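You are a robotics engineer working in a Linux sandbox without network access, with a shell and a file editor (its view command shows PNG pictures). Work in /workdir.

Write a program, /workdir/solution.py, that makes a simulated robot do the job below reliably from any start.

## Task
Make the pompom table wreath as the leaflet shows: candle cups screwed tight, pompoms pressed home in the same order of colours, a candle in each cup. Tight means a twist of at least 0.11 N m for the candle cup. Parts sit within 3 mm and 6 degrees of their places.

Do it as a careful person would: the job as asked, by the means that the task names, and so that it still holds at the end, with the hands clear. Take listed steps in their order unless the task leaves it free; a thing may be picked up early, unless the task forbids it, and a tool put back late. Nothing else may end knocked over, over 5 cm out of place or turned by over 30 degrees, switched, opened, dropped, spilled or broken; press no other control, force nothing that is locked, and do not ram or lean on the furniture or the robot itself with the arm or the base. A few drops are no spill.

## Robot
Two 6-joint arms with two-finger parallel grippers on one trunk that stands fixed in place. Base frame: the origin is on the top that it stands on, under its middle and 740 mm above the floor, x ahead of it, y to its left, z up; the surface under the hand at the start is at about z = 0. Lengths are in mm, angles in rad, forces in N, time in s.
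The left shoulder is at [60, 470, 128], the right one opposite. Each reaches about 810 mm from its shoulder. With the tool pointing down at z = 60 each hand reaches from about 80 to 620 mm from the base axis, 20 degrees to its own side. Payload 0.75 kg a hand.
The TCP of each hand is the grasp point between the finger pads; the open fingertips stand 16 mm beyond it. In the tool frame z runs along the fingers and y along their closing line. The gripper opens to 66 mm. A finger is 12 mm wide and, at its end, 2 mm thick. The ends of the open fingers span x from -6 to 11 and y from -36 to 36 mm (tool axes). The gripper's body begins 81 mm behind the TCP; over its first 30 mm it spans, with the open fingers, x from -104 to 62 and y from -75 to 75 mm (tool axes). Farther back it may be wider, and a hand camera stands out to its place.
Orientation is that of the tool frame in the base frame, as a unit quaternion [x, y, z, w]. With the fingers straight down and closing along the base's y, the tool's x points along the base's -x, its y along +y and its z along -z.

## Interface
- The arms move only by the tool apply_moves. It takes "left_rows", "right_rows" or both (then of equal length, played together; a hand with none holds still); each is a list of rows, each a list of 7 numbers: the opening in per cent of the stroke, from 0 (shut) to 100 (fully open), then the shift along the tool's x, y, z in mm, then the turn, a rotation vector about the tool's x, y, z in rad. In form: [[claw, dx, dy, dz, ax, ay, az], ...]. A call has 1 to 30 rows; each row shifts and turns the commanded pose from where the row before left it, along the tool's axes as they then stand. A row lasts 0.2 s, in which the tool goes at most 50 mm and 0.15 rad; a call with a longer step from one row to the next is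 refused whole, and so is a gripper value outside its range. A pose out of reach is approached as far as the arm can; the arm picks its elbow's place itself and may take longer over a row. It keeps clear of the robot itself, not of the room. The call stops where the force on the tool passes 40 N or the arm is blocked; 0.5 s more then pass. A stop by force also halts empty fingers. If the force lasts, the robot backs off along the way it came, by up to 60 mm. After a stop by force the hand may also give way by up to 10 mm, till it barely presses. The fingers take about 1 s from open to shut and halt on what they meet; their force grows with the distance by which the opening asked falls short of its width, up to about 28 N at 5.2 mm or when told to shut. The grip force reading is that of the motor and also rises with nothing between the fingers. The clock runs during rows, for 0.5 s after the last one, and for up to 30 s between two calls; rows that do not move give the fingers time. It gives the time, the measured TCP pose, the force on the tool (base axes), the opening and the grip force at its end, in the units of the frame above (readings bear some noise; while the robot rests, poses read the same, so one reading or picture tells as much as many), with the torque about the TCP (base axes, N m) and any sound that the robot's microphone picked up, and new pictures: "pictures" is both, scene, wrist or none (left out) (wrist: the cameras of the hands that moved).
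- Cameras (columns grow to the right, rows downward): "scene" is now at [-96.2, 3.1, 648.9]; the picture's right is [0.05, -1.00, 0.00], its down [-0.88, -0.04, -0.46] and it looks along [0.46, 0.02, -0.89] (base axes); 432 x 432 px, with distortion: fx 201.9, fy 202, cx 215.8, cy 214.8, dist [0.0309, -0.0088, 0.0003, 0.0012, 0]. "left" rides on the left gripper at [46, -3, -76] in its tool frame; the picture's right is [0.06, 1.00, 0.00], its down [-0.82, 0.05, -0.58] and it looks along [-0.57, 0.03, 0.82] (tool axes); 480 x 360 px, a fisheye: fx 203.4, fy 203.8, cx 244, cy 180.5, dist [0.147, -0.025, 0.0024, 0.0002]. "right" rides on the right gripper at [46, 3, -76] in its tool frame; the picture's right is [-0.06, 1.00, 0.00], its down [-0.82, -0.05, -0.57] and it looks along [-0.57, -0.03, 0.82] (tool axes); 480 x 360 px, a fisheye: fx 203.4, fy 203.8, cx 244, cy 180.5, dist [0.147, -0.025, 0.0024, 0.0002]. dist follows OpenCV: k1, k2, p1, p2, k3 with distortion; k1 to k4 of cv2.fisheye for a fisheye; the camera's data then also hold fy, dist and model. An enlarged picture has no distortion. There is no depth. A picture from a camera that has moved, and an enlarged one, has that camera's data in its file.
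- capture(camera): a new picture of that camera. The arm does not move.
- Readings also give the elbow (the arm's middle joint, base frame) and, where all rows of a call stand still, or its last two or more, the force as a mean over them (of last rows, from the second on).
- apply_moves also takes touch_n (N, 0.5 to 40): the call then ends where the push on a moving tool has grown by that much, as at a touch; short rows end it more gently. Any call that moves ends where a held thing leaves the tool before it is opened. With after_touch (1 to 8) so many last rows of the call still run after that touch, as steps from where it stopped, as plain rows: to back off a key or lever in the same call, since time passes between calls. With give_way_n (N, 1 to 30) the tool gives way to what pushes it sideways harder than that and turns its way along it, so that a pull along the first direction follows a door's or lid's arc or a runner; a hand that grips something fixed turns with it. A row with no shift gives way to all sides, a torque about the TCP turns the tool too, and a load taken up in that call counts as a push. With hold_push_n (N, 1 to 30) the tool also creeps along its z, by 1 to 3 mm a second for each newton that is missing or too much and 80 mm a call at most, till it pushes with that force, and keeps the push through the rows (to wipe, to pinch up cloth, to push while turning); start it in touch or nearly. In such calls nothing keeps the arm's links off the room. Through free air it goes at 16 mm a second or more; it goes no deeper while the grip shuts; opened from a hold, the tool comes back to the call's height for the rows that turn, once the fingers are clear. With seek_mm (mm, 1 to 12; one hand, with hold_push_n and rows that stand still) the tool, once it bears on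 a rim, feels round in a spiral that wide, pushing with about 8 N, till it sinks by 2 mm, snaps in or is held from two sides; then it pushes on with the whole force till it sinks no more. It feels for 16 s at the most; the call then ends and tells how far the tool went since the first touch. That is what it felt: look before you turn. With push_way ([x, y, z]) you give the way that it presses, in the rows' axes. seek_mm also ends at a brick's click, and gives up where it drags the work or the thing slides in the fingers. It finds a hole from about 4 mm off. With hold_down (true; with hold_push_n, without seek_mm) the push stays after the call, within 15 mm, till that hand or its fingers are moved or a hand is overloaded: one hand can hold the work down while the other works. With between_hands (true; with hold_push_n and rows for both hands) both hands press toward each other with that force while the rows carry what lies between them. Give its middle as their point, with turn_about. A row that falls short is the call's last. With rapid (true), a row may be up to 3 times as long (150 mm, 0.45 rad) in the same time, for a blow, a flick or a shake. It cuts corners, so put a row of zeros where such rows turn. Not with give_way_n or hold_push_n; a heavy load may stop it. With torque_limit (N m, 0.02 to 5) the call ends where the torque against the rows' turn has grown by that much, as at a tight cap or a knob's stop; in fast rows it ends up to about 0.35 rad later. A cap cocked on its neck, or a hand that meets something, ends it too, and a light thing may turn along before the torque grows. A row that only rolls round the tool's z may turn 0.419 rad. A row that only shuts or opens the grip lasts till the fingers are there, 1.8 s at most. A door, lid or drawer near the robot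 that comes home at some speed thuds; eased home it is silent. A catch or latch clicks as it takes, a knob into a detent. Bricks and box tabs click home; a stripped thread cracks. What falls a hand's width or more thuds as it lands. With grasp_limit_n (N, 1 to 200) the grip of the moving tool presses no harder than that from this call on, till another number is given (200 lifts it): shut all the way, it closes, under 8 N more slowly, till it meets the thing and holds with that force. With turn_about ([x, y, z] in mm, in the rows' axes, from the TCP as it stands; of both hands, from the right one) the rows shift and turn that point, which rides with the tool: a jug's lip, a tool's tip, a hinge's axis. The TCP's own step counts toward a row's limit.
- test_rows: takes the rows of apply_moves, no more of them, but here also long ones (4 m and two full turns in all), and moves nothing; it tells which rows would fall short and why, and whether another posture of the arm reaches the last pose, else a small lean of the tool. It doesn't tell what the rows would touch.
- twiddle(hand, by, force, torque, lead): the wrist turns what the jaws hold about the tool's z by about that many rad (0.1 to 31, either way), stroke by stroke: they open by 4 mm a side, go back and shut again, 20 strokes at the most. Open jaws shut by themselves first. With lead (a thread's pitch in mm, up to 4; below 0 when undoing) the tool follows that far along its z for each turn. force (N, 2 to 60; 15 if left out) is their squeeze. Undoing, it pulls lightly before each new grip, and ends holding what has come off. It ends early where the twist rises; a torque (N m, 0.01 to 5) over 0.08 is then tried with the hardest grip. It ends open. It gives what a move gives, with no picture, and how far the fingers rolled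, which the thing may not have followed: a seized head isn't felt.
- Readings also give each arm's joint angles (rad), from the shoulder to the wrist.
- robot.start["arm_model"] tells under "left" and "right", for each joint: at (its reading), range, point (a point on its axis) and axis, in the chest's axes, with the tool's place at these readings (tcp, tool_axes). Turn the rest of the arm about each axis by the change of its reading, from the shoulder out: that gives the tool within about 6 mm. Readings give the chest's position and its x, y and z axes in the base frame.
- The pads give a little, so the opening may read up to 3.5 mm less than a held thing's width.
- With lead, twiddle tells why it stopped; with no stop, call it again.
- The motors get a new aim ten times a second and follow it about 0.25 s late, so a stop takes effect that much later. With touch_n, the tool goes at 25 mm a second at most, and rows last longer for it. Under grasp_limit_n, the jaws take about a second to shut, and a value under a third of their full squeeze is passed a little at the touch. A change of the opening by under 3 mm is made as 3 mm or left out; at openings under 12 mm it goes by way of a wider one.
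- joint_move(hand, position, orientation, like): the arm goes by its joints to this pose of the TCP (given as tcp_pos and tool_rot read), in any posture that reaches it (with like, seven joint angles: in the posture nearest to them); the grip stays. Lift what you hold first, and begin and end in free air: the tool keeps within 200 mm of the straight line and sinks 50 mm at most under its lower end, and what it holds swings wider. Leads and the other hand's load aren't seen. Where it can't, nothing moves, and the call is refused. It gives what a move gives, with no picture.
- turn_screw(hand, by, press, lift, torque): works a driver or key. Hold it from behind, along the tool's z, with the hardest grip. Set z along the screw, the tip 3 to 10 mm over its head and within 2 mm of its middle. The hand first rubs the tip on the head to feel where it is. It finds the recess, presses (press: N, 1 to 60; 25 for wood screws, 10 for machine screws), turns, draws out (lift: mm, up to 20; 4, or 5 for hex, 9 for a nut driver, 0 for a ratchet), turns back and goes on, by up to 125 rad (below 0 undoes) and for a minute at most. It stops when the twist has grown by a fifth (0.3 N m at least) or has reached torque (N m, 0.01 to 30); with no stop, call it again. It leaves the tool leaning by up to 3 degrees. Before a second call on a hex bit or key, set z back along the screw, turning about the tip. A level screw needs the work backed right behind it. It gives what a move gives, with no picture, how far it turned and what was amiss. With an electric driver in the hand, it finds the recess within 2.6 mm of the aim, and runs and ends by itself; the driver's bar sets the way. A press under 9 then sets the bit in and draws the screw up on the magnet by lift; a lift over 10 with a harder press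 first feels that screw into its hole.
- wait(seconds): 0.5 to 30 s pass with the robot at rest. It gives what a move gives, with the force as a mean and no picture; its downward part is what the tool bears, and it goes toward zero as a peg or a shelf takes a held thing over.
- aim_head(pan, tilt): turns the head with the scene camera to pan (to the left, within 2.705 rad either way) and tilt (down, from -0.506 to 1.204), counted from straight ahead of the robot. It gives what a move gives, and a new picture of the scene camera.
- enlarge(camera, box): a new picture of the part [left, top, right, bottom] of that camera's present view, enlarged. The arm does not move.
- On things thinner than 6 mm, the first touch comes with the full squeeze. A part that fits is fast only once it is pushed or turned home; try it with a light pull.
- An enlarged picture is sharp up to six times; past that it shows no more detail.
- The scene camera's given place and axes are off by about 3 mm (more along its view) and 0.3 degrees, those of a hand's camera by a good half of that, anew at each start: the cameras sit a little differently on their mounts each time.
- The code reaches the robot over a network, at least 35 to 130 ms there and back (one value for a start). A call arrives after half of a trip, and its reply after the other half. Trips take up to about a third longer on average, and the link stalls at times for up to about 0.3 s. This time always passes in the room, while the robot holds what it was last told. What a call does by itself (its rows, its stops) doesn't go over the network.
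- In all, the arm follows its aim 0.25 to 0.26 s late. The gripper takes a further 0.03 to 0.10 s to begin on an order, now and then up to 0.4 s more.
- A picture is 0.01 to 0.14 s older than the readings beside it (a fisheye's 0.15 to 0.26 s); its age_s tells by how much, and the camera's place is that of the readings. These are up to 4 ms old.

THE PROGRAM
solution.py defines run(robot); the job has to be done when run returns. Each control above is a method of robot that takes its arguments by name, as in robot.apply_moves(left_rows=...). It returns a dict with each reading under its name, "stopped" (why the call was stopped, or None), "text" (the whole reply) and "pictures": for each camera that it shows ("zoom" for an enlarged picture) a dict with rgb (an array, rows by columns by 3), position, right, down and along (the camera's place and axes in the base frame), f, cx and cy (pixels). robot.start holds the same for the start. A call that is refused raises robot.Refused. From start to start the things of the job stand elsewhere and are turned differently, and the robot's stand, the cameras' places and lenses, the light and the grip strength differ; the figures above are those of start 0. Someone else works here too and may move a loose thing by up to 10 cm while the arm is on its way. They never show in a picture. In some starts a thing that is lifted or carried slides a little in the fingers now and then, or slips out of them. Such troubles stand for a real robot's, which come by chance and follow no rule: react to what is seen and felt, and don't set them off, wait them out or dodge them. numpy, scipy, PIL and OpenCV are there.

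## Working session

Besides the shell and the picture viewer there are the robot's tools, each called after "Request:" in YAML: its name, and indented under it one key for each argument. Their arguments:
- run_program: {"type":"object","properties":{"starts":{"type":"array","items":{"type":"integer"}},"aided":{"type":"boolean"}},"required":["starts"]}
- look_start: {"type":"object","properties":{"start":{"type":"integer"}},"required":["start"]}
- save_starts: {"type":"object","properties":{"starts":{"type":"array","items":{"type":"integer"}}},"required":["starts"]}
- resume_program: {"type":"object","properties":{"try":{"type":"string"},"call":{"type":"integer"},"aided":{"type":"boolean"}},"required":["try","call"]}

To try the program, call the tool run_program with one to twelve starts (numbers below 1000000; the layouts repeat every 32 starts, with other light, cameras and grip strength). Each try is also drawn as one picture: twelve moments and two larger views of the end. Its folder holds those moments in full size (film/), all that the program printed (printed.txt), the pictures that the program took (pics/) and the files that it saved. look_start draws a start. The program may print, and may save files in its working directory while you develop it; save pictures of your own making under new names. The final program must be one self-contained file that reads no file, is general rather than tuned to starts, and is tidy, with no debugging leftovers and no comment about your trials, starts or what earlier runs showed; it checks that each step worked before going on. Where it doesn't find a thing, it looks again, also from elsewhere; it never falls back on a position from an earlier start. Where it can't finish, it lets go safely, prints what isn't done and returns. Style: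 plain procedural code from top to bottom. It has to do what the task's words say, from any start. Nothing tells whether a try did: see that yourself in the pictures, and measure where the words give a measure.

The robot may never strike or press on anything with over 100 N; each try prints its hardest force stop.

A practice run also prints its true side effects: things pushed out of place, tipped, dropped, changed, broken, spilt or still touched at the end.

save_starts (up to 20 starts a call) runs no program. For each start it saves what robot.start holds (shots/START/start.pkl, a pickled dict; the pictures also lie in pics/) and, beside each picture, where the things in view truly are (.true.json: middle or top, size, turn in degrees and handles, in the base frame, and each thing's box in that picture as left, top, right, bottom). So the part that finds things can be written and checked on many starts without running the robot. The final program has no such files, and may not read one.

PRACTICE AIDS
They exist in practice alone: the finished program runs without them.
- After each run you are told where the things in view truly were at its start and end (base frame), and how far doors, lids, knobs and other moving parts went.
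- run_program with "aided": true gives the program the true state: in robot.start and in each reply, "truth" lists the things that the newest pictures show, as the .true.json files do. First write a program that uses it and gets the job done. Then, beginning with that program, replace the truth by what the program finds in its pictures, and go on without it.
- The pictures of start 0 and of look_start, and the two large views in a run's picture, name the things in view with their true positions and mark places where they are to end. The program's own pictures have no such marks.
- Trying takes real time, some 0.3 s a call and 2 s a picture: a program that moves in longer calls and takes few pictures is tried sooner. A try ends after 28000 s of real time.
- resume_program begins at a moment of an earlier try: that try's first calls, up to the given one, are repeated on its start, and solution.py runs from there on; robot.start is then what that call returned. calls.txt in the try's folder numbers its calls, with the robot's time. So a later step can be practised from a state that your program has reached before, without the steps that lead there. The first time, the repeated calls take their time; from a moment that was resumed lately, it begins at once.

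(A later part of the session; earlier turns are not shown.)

Request:
run_program:
  starts: [3,8,12,17,20,27,41,79,118,152,190,224]
  aided: true

```text
start 3: the program ran to its end; ended at 78 s after 35 calls; force stops 0; side effects: none; picture: runs/013_start3/film.png
truly, at the start (base frame, mm): battery candle middle [294.0, 335.0, 72.0], turned -90.0 degrees; battery candle middle [394.0, 335.0, 72.0], turned -90.0 degrees; battery candle middle [294.0, -395.0, 72.0], turned -90.0 degrees; battery candle middle [394.0, -395.0, 72.0], turned -90.0 degrees; candle cup middle [451.0, 328.0, 25.0], turned 106.0 degrees; candle cup middle [514.0, 147.0, 25.0], turned -124.0 degrees; candle cup middle [504.0, -235.0, 25.0], turned -90.0 degrees; candle cup middle [533.0, -330.0, 25.0], turned 142.0 degrees; wreath pompom middle [526.0, 287.0, 31.0], turned -137.0 degrees; wreath pompom middle [262.0, -445.0, 31.0], turned 0.0 degrees; wreath pompom middle [228.0, 153.0, 30.0], turned 19.0 degrees; wreath pompom middle [344.0, -235.0, 42.0], turned -90.0 degrees; wreath pompom middle [419.0, 175.0, 42.0], turned -90.0 degrees; wreath pompom middle [338.0, -348.0, 35.0], turned 166.0 degrees; wreath pompom middle [419.0, 250.0, 42.0], turned -90.0 degrees; wreath pompom middle [233.0, -238.0, 30.0], turned -35.0 degrees
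truly, at the end (base frame, mm): battery candle middle [294.0, 335.0, 72.0], turned -90.0 degrees; battery candle middle [394.0, 335.0, 72.0], turned -90.0 degrees; battery candle middle [294.0, -395.0, 72.0], turned -90.0 degrees; battery candle middle [394.0, -395.0, 72.0], turned -90.0 degrees; candle cup middle [451.0, 328.0, 25.0], turned 106.0 degrees; candle cup middle [514.0, 147.0, 25.0], turned -124.0 degrees; candle cup middle [504.0, -235.0, 25.0], turned -90.0 degrees; candle cup middle [533.0, -330.0, 25.0], turned 142.0 degrees; wreath pompom middle [526.0, 287.0, 31.0], turned -137.0 degrees; wreath pompom middle [262.0, -445.0, 31.0], turned 0.0 degrees; wreath pompom middle [228.0, 153.0, 30.0], turned 19.0 degrees; wreath pompom middle [344.0, -235.0, 42.0], turned -90.0 degrees; wreath pompom middle [419.0, 175.0, 42.0], turned -90.0 degrees; wreath pompom middle [338.0, -348.0, 35.0], turned 166.0 degrees; wreath pompom middle [419.0, 250.0, 42.0], turned -90.0 degrees; wreath pompom middle [233.0, -238.0, 30.0], turned -35.0 degrees

start 8: the program ran to its end; ended at 79 s after 35 calls; force stops 0; side effects: none; picture: runs/013_start8/film.png
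truly, at the start (base frame, mm): battery candle middle [294.0, 385.0, 72.0], turned -90.0 degrees; battery candle middle [394.0, 385.0, 72.0], turned -90.0 degrees; battery candle middle [294.0, -345.0, 72.0], turned -90.0 degrees; battery candle middle [394.0, -345.0, 72.0], turned -90.0 degrees; candle cup middle [353.0, 457.0, 25.0], turned 172.0 degrees; candle cup middle [504.0, 225.0, 25.0], turned -90.0 degrees; candle cup middle [504.0, -185.0, 25.0], turned -90.0 degrees; candle cup middle [561.0, -229.0, 25.0], turned 51.0 degrees; wreath pompom middle [358.0, 332.0, 35.0], turned 132.0 degrees; wreath pompom middle [403.0, -406.0, 31.0], turned 51.0 degrees; wreath pompom middle [269.0, 225.0, 42.0], turned -90.0 degrees; wreath pompom middle [344.0, -185.0, 42.0], turned -90.0 degrees; wreath pompom middle [407.0, 189.0, 31.0], turned 158.0 degrees; wreath pompom middle [444.0, -338.0, 27.0], turned -60.0 degrees; wreath pompom middle [232.0, 444.0, 31.0], turned 39.0 degrees; wreath pompom middle [269.0, -185.0, 42.0], turned -90.0 degrees
truly, at the end (base frame, mm): battery candle middle [294.0, 385.0, 72.0], turned -90.0 degrees; battery candle middle [394.0, 385.0, 72.0], turned -90.0 degrees; battery candle middle [294.0, -345.0, 72.0], turned -90.0 degrees; battery candle middle [394.0, -345.0, 72.0], turned -90.0 degrees; candle cup middle [353.0, 457.0, 25.0], turned 172.0 degrees; candle cup middle [504.0, 225.0, 25.0], turned -90.0 degrees; candle cup middle [504.0, -185.0, 25.0], turned -90.0 degrees; candle cup middle [561.0, -229.0, 25.0], turned 51.0 degrees; wreath pompom middle [358.0, 332.0, 35.0], turned 132.0 degrees; wreath pompom middle [403.0, -406.0, 31.0], turned 51.0 degrees; wreath pompom middle [269.0, 225.0, 42.0], turned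 -90.0 degrees; wreath pompom middle [344.0, -185.0, 42.0], turned -90.0 degrees; wreath pompom middle [407.0, 189.0, 31.0], turned 158.0 degrees; wreath pompom middle [444.0, -338.0, 27.0], turned -60.0 degrees; wreath pompom middle [232.0, 444.0, 31.0], turned 39.0 degrees; wreath pompom middle [269.0, -185.0, 42.0], turned -90.0 degrees

start 12: the program ran to its end; ended at 30 s after 15 calls; force stops 0; side effects: none; picture: runs/013_start12/film.png
truly, at the start (base frame, mm): battery candle middle [294.0, 435.0, 72.0], turned -90.0 degrees; battery candle middle [394.0, 435.0, 72.0], turned -90.0 degrees; battery candle middle [294.0, -295.0, 72.0], turned -90.0 degrees; battery candle middle [394.0, -295.0, 72.0], turned -90.0 degrees; candle cup middle [364.0, 506.0, 25.0], turned -172.0 degrees; candle cup middle [504.0, 275.0, 25.0], turned -90.0 degrees; candle cup middle [496.0, -120.0, 25.0], turned -180.0 degrees; candle cup middle [516.0, -272.0, 25.0], turned 130.0 degrees; wreath pompom middle [456.0, 434.0, 30.0], turned 102.0 degrees; wreath pompom middle [344.0, -359.0, 30.0], turned -145.0 degrees; wreath pompom middle [228.0, 286.0, 30.0], turned -121.0 degrees; wreath pompom middle [344.0, -135.0, 42.0], turned -90.0 degrees; wreath pompom middle [419.0, 275.0, 42.0], turned -90.0 degrees; wreath pompom middle [456.0, -341.0, 30.0], turned 62.0 degrees; wreath pompom middle [232.0, 415.0, 30.0], turned -62.0 degrees; wreath pompom middle [269.0, -135.0, 42.0], turned -90.0 degrees
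truly, at the end (base frame, mm): battery candle middle [294.0, 435.0, 72.0], turned -90.0 degrees; battery candle middle [394.0, 435.0, 72.0], turned -90.0 degrees; battery candle middle [294.0, -295.0, 72.0], turned -90.0 degrees; battery candle middle [394.0, -295.0, 72.0], turned -90.0 degrees; candle cup middle [364.0, 506.0, 25.0], turned -172.0 degrees; candle cup middle [504.0, 275.0, 25.0], turned -90.0 degrees; candle cup middle [496.0, -120.0, 25.0], turned -180.0 degrees; candle cup middle [516.0, -272.0, 25.0], turned 130.0 degrees; wreath pompom middle [456.0, 434.0, 30.0], turned 102.0 degrees; wreath pompom middle [344.0, -359.0, 30.0], turned -145.0 degrees; wreath pompom middle [228.0, 286.0, 30.0], turned -121.0 degrees; wreath pompom middle [344.0, -135.0, 42.0], turned -90.0 degrees; wreath pompom middle [419.0, 275.0, 42.0], turned -90.0 degrees; wreath pompom middle [456.0, -341.0, 30.0], turned 62.0 degrees; wreath pompom middle [232.0, 415.0, 30.0], turned -62.0 degrees; wreath pompom middle [269.0, -135.0, 42.0], turned -90.0 degrees
  r = _umath_linalg.det(a, signature=signature)
rm/_rotation.pyx", line 1159, in scipy.spatial.transform._rotation.Rotation.from_matrix
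    u, s, vh = gufunc(a, signature=signature)
               ~~~~~~^^^^^^^^^^^^^^^^^^^^^^^^
    raise LinAlgError("SVD did not converge")
numpy.linalg.LinAlgError: SVD did not converge

start 17: the program ran to its end; ended at 77 s after 35 calls; force stops 0; side effects: none; picture: runs/013_start17/film.png
truly, at the start (base frame, mm): battery candle middle [294.0, 385.0, 72.0], turned -90.0 degrees; battery candle middle [394.0, 385.0, 72.0], turned -90.0 degrees; battery candle middle [294.0, -345.0, 72.0], turned -90.0 degrees; battery candle middle [394.0, -345.0, 72.0], turned -90.0 degrees; candle cup middle [495.0, 334.0, 25.0], turned -103.0 degrees; candle cup middle [492.0, 237.0, 25.0], turned 42.0 degrees; candle cup middle [504.0, -185.0, 25.0], turned -90.0 degrees; candle cup middle [583.0, -314.0, 20.0], turned 173.0 degrees; wreath pompom middle [527.0, 365.0, 31.0], turned -85.0 degrees; wreath pompom middle [319.0, -298.0, 35.0], turned 81.0 degrees; wreath pompom middle [159.0, 171.0, 22.0], turned 173.0 degrees; wreath pompom middle [344.0, -185.0, 42.0], turned -90.0 degrees; wreath pompom middle [419.0, 225.0, 42.0], turned -90.0 degrees; wreath pompom middle [504.0, -279.0, 31.0], turned -14.0 degrees; wreath pompom middle [446.0, 439.0, 31.0], turned 122.0 degrees; wreath pompom middle [269.0, -185.0, 42.0], turned -90.0 degrees
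truly, at the end (base frame, mm): battery candle middle [294.0, 385.0, 72.0], turned -90.0 degrees; battery candle middle [394.0, 385.0, 72.0], turned -90.0 degrees; battery candle middle [294.0, -345.0, 72.0], turned -90.0 degrees; battery candle middle [394.0, -345.0, 72.0], turned -90.0 degrees; candle cup middle [495.0, 334.0, 25.0], turned -103.0 degrees; candle cup middle [492.0, 237.0, 25.0], turned 42.0 degrees; candle cup middle [504.0, -185.0, 25.0], turned -90.0 degrees; candle cup middle [583.0, -314.0, 20.0], turned 173.0 degrees; wreath pompom middle [527.0, 365.0, 31.0], turned -85.0 degrees; wreath pompom middle [319.0, -298.0, 35.0], turned 81.0 degrees; wreath pompom middle [159.0, 171.0, 22.0], turned 173.0 degrees; wreath pompom middle [344.0, -185.0, 42.0], turned -90.0 degrees; wreath pompom middle [419.0, 225.0, 42.0], turned -90.0 degrees; wreath pompom middle [504.0, -279.0, 31.0], turned -14.0 degrees; wreath pompom middle [446.0, 439.0, 31.0], turned 122.0 degrees; wreath pompom middle [269.0, -185.0, 42.0], turned -90.0 degrees

start 20: the program ran to its end; ended at 76 s after 35 calls; force stops 0; side effects: none; picture: runs/013_start20/film.png
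truly, at the start (base frame, mm): battery candle middle [294.0, 385.0, 72.0], turned -90.0 degrees; battery candle middle [394.0, 385.0, 72.0], turned -90.0 degrees; battery candle middle [294.0, -345.0, 72.0], turned -90.0 degrees; battery candle middle [394.0, -345.0, 72.0], turned -90.0 degrees; candle cup middle [504.0, 310.0, 25.0], turned -90.0 degrees; candle cup middle [500.0, 206.0, 25.0], turned 8.0 degrees; candle cup middle [479.0, -180.0, 25.0], turned -143.0 degrees; candle cup middle [539.0, -253.0, 25.0], turned -78.0 degrees; wreath pompom middle [237.0, 333.0, 34.0], turned 179.0 degrees; wreath pompom middle [473.0, -270.0, 31.0], turned 106.0 degrees; wreath pompom middle [216.0, 233.0, 31.0], turned 59.0 degrees; wreath pompom middle [332.0, -144.0, 34.0], turned 102.0 degrees; wreath pompom middle [419.0, 225.0, 42.0], turned -90.0 degrees; wreath pompom middle [230.0, -317.0, 31.0], turned 146.0 degrees; wreath pompom middle [417.0, 334.0, 33.0], turned 167.0 degrees; wreath pompom middle [269.0, -185.0, 42.0], turned -90.0 degrees
truly, at the end (base frame, mm): battery candle middle [294.0, 385.0, 72.0], turned -90.0 degrees; battery candle middle [394.0, 385.0, 72.0], turned -90.0 degrees; battery candle middle [294.0, -345.0, 72.0], turned -90.0 degrees; battery candle middle [394.0, -345.0, 72.0], turned -90.0 degrees; candle cup middle [504.0, 310.0, 25.0], turned -90.0 degrees; candle cup middle [500.0, 206.0, 25.0], turned 8.0 degrees; candle cup middle [479.0, -180.0, 25.0], turned -143.0 degrees; candle cup middle [539.0, -253.0, 25.0], turned -78.0 degrees; wreath pompom middle [237.0, 333.0, 34.0], turned 179.0 degrees; wreath pompom middle [473.0, -270.0, 31.0], turned 106.0 degrees; wreath pompom middle [216.0, 233.0, 31.0], turned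 59.0 degrees; wreath pompom middle [332.0, -144.0, 34.0], turned 102.0 degrees; wreath pompom middle [419.0, 225.0, 42.0], turned -90.0 degrees; wreath pompom middle [230.0, -317.0, 31.0], turned 146.0 degrees; wreath pompom middle [417.0, 334.0, 33.0], turned 167.0 degrees; wreath pompom middle [269.0, -185.0, 42.0], turned -90.0 degrees

start 27: the program ran to its end; ended at 76 s after 35 calls; force stops 0; side effects: none; picture: runs/013_start27/film.png
truly, at the start (base frame, mm): battery candle middle [294.0, 385.0, 72.0], turned -90.0 degrees; battery candle middle [394.0, 385.0, 72.0], turned -90.0 degrees; battery candle middle [294.0, -345.0, 72.0], turned -90.0 degrees; battery candle middle [394.0, -345.0, 72.0], turned -90.0 degrees; candle cup middle [364.0, 444.0, 25.0], turned -164.0 degrees; candle cup middle [504.0, 225.0, 25.0], turned -90.0 degrees; candle cup middle [504.0, -185.0, 25.0], turned -90.0 degrees; candle cup middle [603.0, -234.0, 16.0], turned 90.0 degrees; wreath pompom middle [271.0, 332.0, 35.0], turned 85.0 degrees; wreath pompom middle [423.0, -401.0, 31.0], turned 95.0 degrees; wreath pompom middle [263.0, 186.0, 30.0], turned -28.0 degrees; wreath pompom middle [344.0, -185.0, 42.0], turned -90.0 degrees; wreath pompom middle [419.0, 225.0, 42.0], turned -90.0 degrees; wreath pompom middle [272.0, -519.0, 18.0], turned 121.0 degrees; wreath pompom middle [551.0, 293.0, 31.0], turned 14.0 degrees; wreath pompom middle [269.0, -185.0, 42.0], turned -90.0 degrees
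truly, at the end (base frame, mm): battery candle middle [294.0, 385.0, 72.0], turned -90.0 degrees; battery candle middle [394.0, 385.0, 72.0], turned -90.0 degrees; battery candle middle [294.0, -345.0, 72.0], turned -90.0 degrees; battery candle middle [394.0, -345.0, 72.0], turned -90.0 degrees; candle cup middle [364.0, 444.0, 25.0], turned -164.0 degrees; candle cup middle [504.0, 225.0, 25.0], turned -90.0 degrees; candle cup middle [504.0, -185.0, 25.0], turned -90.0 degrees; candle cup middle [603.0, -234.0, 16.0], turned 90.0 degrees; wreath pompom middle [271.0, 332.0, 35.0], turned 85.0 degrees; wreath pompom middle [423.0, -401.0, 31.0], turned 95.0 degrees; wreath pompom middle [263.0, 186.0, 30.0], turned -28.0 degrees; wreath pompom middle [344.0, -185.0, 42.0], turned -90.0 degrees; wreath pompom middle [419.0, 225.0, 42.0], turned -90.0 degrees; wreath pompom middle [272.0, -519.0, 18.0], turned 121.0 degrees; wreath pompom middle [551.0, 293.0, 31.0], turned 14.0 degrees; wreath pompom middle [269.0, -185.0, 42.0], turned -90.0 degrees

start 41: the program ran to its end; ended at 77 s after 35 calls; force stops 0; side effects: none; picture: runs/013_start41/film.png
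truly, at the start (base frame, mm): battery candle middle [294.0, 385.0, 72.0], turned -90.0 degrees; battery candle middle [394.0, 385.0, 72.0], turned -90.0 degrees; battery candle middle [294.0, -345.0, 72.0], turned -90.0 degrees; battery candle middle [394.0, -345.0, 72.0], turned -90.0 degrees; candle cup middle [464.0, 432.0, 25.0], turned 93.0 degrees; candle cup middle [518.0, 209.0, 25.0], turned 37.0 degrees; candle cup middle [492.0, -160.0, 25.0], turned 142.0 degrees; candle cup middle [540.0, -239.0, 25.0], turned -5.0 degrees; wreath pompom middle [219.0, 434.0, 30.0], turned -105.0 degrees; wreath pompom middle [226.0, -386.0, 31.0], turned -177.0 degrees; wreath pompom middle [269.0, 225.0, 42.0], turned -90.0 degrees; wreath pompom middle [344.0, -185.0, 42.0], turned -90.0 degrees; wreath pompom middle [419.0, 225.0, 42.0], turned -90.0 degrees; wreath pompom middle [461.0, -208.0, 34.0], turned 54.0 degrees; wreath pompom middle [271.0, 328.0, 39.0], turned -82.0 degrees; wreath pompom middle [269.0, -185.0, 42.0], turned -90.0 degrees
truly, at the end (base frame, mm): battery candle middle [294.0, 385.0, 72.0], turned -90.0 degrees; battery candle middle [394.0, 385.0, 72.0], turned -90.0 degrees; battery candle middle [294.0, -345.0, 72.0], turned -90.0 degrees; battery candle middle [394.0, -345.0, 72.0], turned -90.0 degrees; candle cup middle [464.0, 432.0, 25.0], turned 93.0 degrees; candle cup middle [518.0, 209.0, 25.0], turned 37.0 degrees; candle cup middle [492.0, -160.0, 25.0], turned 142.0 degrees; candle cup middle [540.0, -239.0, 25.0], turned -5.0 degrees; wreath pompom middle [219.0, 434.0, 30.0], turned -105.0 degrees; wreath pompom middle [226.0, -386.0, 31.0], turned -177.0 degrees; wreath pompom middle [269.0, 225.0, 42.0], turned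 -90.0 degrees; wreath pompom middle [344.0, -185.0, 42.0], turned -90.0 degrees; wreath pompom middle [419.0, 225.0, 42.0], turned -90.0 degrees; wreath pompom middle [461.0, -208.0, 34.0], turned 54.0 degrees; wreath pompom middle [271.0, 328.0, 39.0], turned -82.0 degrees; wreath pompom middle [269.0, -185.0, 42.0], turned -90.0 degrees

start 79: the program ran to its end; ended at 29 s after 15 calls; force stops 0; side effects: none; picture: runs/013_start79/film.png
truly, at the start (base frame, mm): battery candle middle [294.0, 435.0, 72.0], turned -90.0 degrees; battery candle middle [394.0, 435.0, 72.0], turned -90.0 degrees; battery candle middle [294.0, -295.0, 72.0], turned -90.0 degrees; battery candle middle [394.0, -295.0, 72.0], turned -90.0 degrees; candle cup middle [221.0, 470.0, 25.0], turned -113.0 degrees; candle cup middle [504.0, 275.0, 25.0], turned -90.0 degrees; candle cup middle [509.0, -117.0, 25.0], turned 8.0 degrees; candle cup middle [513.0, -256.0, 25.0], turned 89.0 degrees; wreath pompom middle [297.0, 502.0, 30.0], turned 77.0 degrees; wreath pompom middle [309.0, -351.0, 30.0], turned -136.0 degrees; wreath pompom middle [269.0, 275.0, 42.0], turned -90.0 degrees; wreath pompom middle [344.0, -135.0, 42.0], turned -90.0 degrees; wreath pompom middle [419.0, 275.0, 42.0], turned -90.0 degrees; wreath pompom middle [464.0, -383.0, 19.0], turned -32.0 degrees; wreath pompom middle [498.0, 365.0, 30.0], turned 10.0 degrees; wreath pompom middle [269.0, -135.0, 42.0], turned -90.0 degrees
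truly, at the end (base frame, mm): battery candle middle [294.0, 435.0, 72.0], turned -90.0 degrees; battery candle middle [394.0, 435.0, 72.0], turned -90.0 degrees; battery candle middle [294.0, -295.0, 72.0], turned -90.0 degrees; battery candle middle [394.0, -295.0, 72.0], turned -90.0 degrees; candle cup middle [221.0, 470.0, 25.0], turned -113.0 degrees; candle cup middle [504.0, 275.0, 25.0], turned -90.0 degrees; candle cup middle [509.0, -117.0, 25.0], turned 8.0 degrees; candle cup middle [513.0, -256.0, 25.0], turned 89.0 degrees; wreath pompom middle [297.0, 502.0, 30.0], turned 77.0 degrees; wreath pompom middle [309.0, -351.0, 30.0], turned -136.0 degrees; wreath pompom middle [269.0, 275.0, 42.0], turned -90.0 degrees; wreath pompom middle [344.0, -135.0, 42.0], turned -90.0 degrees; wreath pompom middle [419.0, 275.0, 42.0], turned -90.0 degrees; wreath pompom middle [464.0, -383.0, 19.0], turned -32.0 degrees; wreath pompom middle [498.0, 365.0, 30.0], turned 10.0 degrees; wreath pompom middle [269.0, -135.0, 42.0], turned -90.0 degrees
  r = _umath_linalg.det(a, signature=signature)
rm/_rotation.pyx", line 1159, in scipy.spatial.transform._rotation.Rotation.from_matrix
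    u, s, vh = gufunc(a, signature=signature)
               ~~~~~~^^^^^^^^^^^^^^^^^^^^^^^^
    raise LinAlgError("SVD did not converge")
numpy.linalg.LinAlgError: SVD did not converge

start 118: the program ran to its end; ended at 78 s after 35 calls; force stops 0; side effects: none; picture: runs/013_start118/film.png
truly, at the start (base frame, mm): battery candle middle [294.0, 385.0, 72.0], turned -90.0 degrees; battery candle middle [394.0, 385.0, 72.0], turned -90.0 degrees; battery candle middle [294.0, -345.0, 72.0], turned -90.0 degrees; battery candle middle [394.0, -345.0, 72.0], turned -90.0 degrees; candle cup middle [348.0, 453.0, 25.0], turned 177.0 degrees; candle cup middle [504.0, 225.0, 25.0], turned -90.0 degrees; candle cup middle [515.0, -182.0, 25.0], turned 132.0 degrees; candle cup middle [552.0, -322.0, 25.0], turned -92.0 degrees; wreath pompom middle [344.0, 300.0, 42.0], turned -90.0 degrees; wreath pompom middle [269.0, -260.0, 42.0], turned -90.0 degrees; wreath pompom middle [230.0, 227.0, 30.0], turned 18.0 degrees; wreath pompom middle [344.0, -185.0, 42.0], turned -90.0 degrees; wreath pompom middle [419.0, 225.0, 42.0], turned -90.0 degrees; wreath pompom middle [317.0, -390.0, 30.0], turned 85.0 degrees; wreath pompom middle [207.0, 406.0, 31.0], turned 143.0 degrees; wreath pompom middle [269.0, -185.0, 42.0], turned -90.0 degrees
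truly, at the end (base frame, mm): battery candle middle [294.0, 385.0, 72.0], turned -90.0 degrees; battery candle middle [394.0, 385.0, 72.0], turned -90.0 degrees; battery candle middle [294.0, -345.0, 72.0], turned -90.0 degrees; battery candle middle [394.0, -345.0, 72.0], turned -90.0 degrees; candle cup middle [348.0, 453.0, 25.0], turned 177.0 degrees; candle cup middle [504.0, 225.0, 25.0], turned -90.0 degrees; candle cup middle [515.0, -182.0, 25.0], turned 132.0 degrees; candle cup middle [552.0, -322.0, 25.0], turned -92.0 degrees; wreath pompom middle [344.0, 300.0, 42.0], turned -90.0 degrees; wreath pompom middle [269.0, -260.0, 42.0], turned -90.0 degrees; wreath pompom middle [230.0, 227.0, 30.0], turned 18.0 degrees; wreath pompom middle [344.0, -185.0, 42.0], turned -90.0 degrees; wreath pompom middle [419.0, 225.0, 42.0], turned -90.0 degrees; wreath pompom middle [317.0, -390.0, 30.0], turned 85.0 degrees; wreath pompom middle [207.0, 406.0, 31.0], turned 143.0 degrees; wreath pompom middle [269.0, -185.0, 42.0], turned -90.0 degrees

start 152: the program ran to its end; ended at 76 s after 35 calls; force stops 0; side effects: none; picture: runs/013_start152/film.png
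truly, at the start (base frame, mm): battery candle middle [294.0, 385.0, 72.0], turned -90.0 degrees; battery candle middle [394.0, 385.0, 72.0], turned -90.0 degrees; battery candle middle [294.0, -345.0, 72.0], turned -90.0 degrees; battery candle middle [394.0, -345.0, 72.0], turned -90.0 degrees; candle cup middle [522.0, 418.0, 25.0], turned -22.0 degrees; candle cup middle [504.0, 225.0, 25.0], turned -90.0 degrees; candle cup middle [472.0, -187.0, 25.0], turned 6.0 degrees; candle cup middle [513.0, -352.0, 25.0], turned -132.0 degrees; wreath pompom middle [229.0, 417.0, 30.0], turned 20.0 degrees; wreath pompom middle [235.0, -377.0, 30.0], turned -27.0 degrees; wreath pompom middle [269.0, 225.0, 42.0], turned -90.0 degrees; wreath pompom middle [344.0, -185.0, 42.0], turned -90.0 degrees; wreath pompom middle [419.0, 225.0, 42.0], turned -90.0 degrees; wreath pompom middle [453.0, -376.0, 30.0], turned -118.0 degrees; wreath pompom middle [531.0, 310.0, 30.0], turned 115.0 degrees; wreath pompom middle [269.0, -185.0, 42.0], turned -90.0 degrees
truly, at the end (base frame, mm): battery candle middle [294.0, 385.0, 72.0], turned -90.0 degrees; battery candle middle [394.0, 385.0, 72.0], turned -90.0 degrees; battery candle middle [294.0, -345.0, 72.0], turned -90.0 degrees; battery candle middle [394.0, -345.0, 72.0], turned -90.0 degrees; candle cup middle [522.0, 418.0, 25.0], turned -22.0 degrees; candle cup middle [504.0, 225.0, 25.0], turned -90.0 degrees; candle cup middle [472.0, -187.0, 25.0], turned 6.0 degrees; candle cup middle [513.0, -352.0, 25.0], turned -132.0 degrees; wreath pompom middle [229.0, 417.0, 30.0], turned 20.0 degrees; wreath pompom middle [235.0, -377.0, 30.0], turned -27.0 degrees; wreath pompom middle [269.0, 225.0, 42.0], turned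 -90.0 degrees; wreath pompom middle [344.0, -185.0, 42.0], turned -90.0 degrees; wreath pompom middle [419.0, 225.0, 42.0], turned -90.0 degrees; wreath pompom middle [453.0, -376.0, 30.0], turned -118.0 degrees; wreath pompom middle [531.0, 310.0, 30.0], turned 115.0 degrees; wreath pompom middle [269.0, -185.0, 42.0], turned -90.0 degrees

start 190: the program ran to its end; ended at 79 s after 35 calls; force stops 0; side effects: none; picture: runs/013_start190/film.png
truly, at the start (base frame, mm): battery candle middle [294.0, 385.0, 72.0], turned -90.0 degrees; battery candle middle [394.0, 385.0, 72.0], turned -90.0 degrees; battery candle middle [294.0, -345.0, 72.0], turned -90.0 degrees; battery candle middle [394.0, -345.0, 72.0], turned -90.0 degrees; candle cup middle [337.0, 453.0, 25.0], turned 150.0 degrees; candle cup middle [476.0, 220.0, 25.0], turned -21.0 degrees; candle cup middle [504.0, -185.0, 25.0], turned -90.0 degrees; candle cup middle [512.0, -242.0, 25.0], turned 58.0 degrees; wreath pompom middle [144.0, 274.0, 18.0], turned 78.0 degrees; wreath pompom middle [251.0, -388.0, 30.0], turned 96.0 degrees; wreath pompom middle [269.0, 225.0, 42.0], turned -90.0 degrees; wreath pompom middle [344.0, -185.0, 42.0], turned -90.0 degrees; wreath pompom middle [419.0, 225.0, 42.0], turned -90.0 degrees; wreath pompom middle [338.0, -292.0, 35.0], turned -126.0 degrees; wreath pompom middle [464.0, 333.0, 31.0], turned 57.0 degrees; wreath pompom middle [223.0, -173.0, 31.0], turned 30.0 degrees
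truly, at the end (base frame, mm): battery candle middle [294.0, 385.0, 72.0], turned -90.0 degrees; battery candle middle [394.0, 385.0, 72.0], turned -90.0 degrees; battery candle middle [294.0, -345.0, 72.0], turned -90.0 degrees; battery candle middle [394.0, -345.0, 72.0], turned -90.0 degrees; candle cup middle [337.0, 453.0, 25.0], turned 150.0 degrees; candle cup middle [476.0, 220.0, 25.0], turned -21.0 degrees; candle cup middle [504.0, -185.0, 25.0], turned -90.0 degrees; candle cup middle [512.0, -242.0, 25.0], turned 58.0 degrees; wreath pompom middle [144.0, 274.0, 18.0], turned 78.0 degrees; wreath pompom middle [251.0, -388.0, 30.0], turned 96.0 degrees; wreath pompom middle [269.0, 225.0, 42.0], turned -90.0 degrees; wreath pompom middle [344.0, -185.0, 42.0], turned -90.0 degrees; wreath pompom middle [419.0, 225.0, 42.0], turned -90.0 degrees; wreath pompom middle [338.0, -292.0, 35.0], turned -126.0 degrees; wreath pompom middle [464.0, 333.0, 31.0], turned 57.0 degrees; wreath pompom middle [223.0, -173.0, 31.0], turned 30.0 degrees

start 224: the program ran to its end; ended at 76 s after 35 calls; force stops 0; side effects: none; picture: runs/013_start224/film.png
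truly, at the start (base frame, mm): battery candle middle [294.0, 385.0, 72.0], turned -90.0 degrees; battery candle middle [394.0, 385.0, 72.0], turned -90.0 degrees; battery candle middle [294.0, -345.0, 72.0], turned -90.0 degrees; battery candle middle [394.0, -345.0, 72.0], turned -90.0 degrees; candle cup middle [373.0, 494.0, 16.0], turned -5.0 degrees; candle cup middle [504.0, 225.0, 25.0], turned -90.0 degrees; candle cup middle [506.0, -170.0, 25.0], turned 99.0 degrees; candle cup middle [529.0, -314.0, 25.0], turned 125.0 degrees; wreath pompom middle [511.0, 353.0, 30.0], turned 43.0 degrees; wreath pompom middle [339.0, -399.0, 30.0], turned 43.0 degrees; wreath pompom middle [269.0, 225.0, 42.0], turned -90.0 degrees; wreath pompom middle [344.0, -185.0, 42.0], turned -90.0 degrees; wreath pompom middle [419.0, 225.0, 42.0], turned -90.0 degrees; wreath pompom middle [466.0, -306.0, 30.0], turned -132.0 degrees; wreath pompom middle [479.0, 426.0, 30.0], turned -120.0 degrees; wreath pompom middle [269.0, -185.0, 42.0], turned -90.0 degrees
truly, at the end (base frame, mm): battery candle middle [294.0, 385.0, 72.0], turned -90.0 degrees; battery candle middle [394.0, 385.0, 72.0], turned -90.0 degrees; battery candle middle [294.0, -345.0, 72.0], turned -90.0 degrees; battery candle middle [394.0, -345.0, 72.0], turned -90.0 degrees; candle cup middle [373.0, 494.0, 16.0], turned -5.0 degrees; candle cup middle [504.0, 225.0, 25.0], turned -90.0 degrees; candle cup middle [506.0, -170.0, 25.0], turned 99.0 degrees; candle cup middle [529.0, -314.0, 25.0], turned 125.0 degrees; wreath pompom middle [511.0, 353.0, 30.0], turned 43.0 degrees; wreath pompom middle [339.0, -399.0, 30.0], turned 43.0 degrees; wreath pompom middle [269.0, 225.0, 42.0], turned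 -90.0 degrees; wreath pompom middle [344.0, -185.0, 42.0], turned -90.0 degrees; wreath pompom middle [419.0, 225.0, 42.0], turned -90.0 degrees; wreath pompom middle [466.0, -306.0, 30.0], turned -132.0 degrees; wreath pompom middle [479.0, 426.0, 30.0], turned -120.0 degrees; wreath pompom middle [269.0, -185.0, 42.0], turned -90.0 degrees
```

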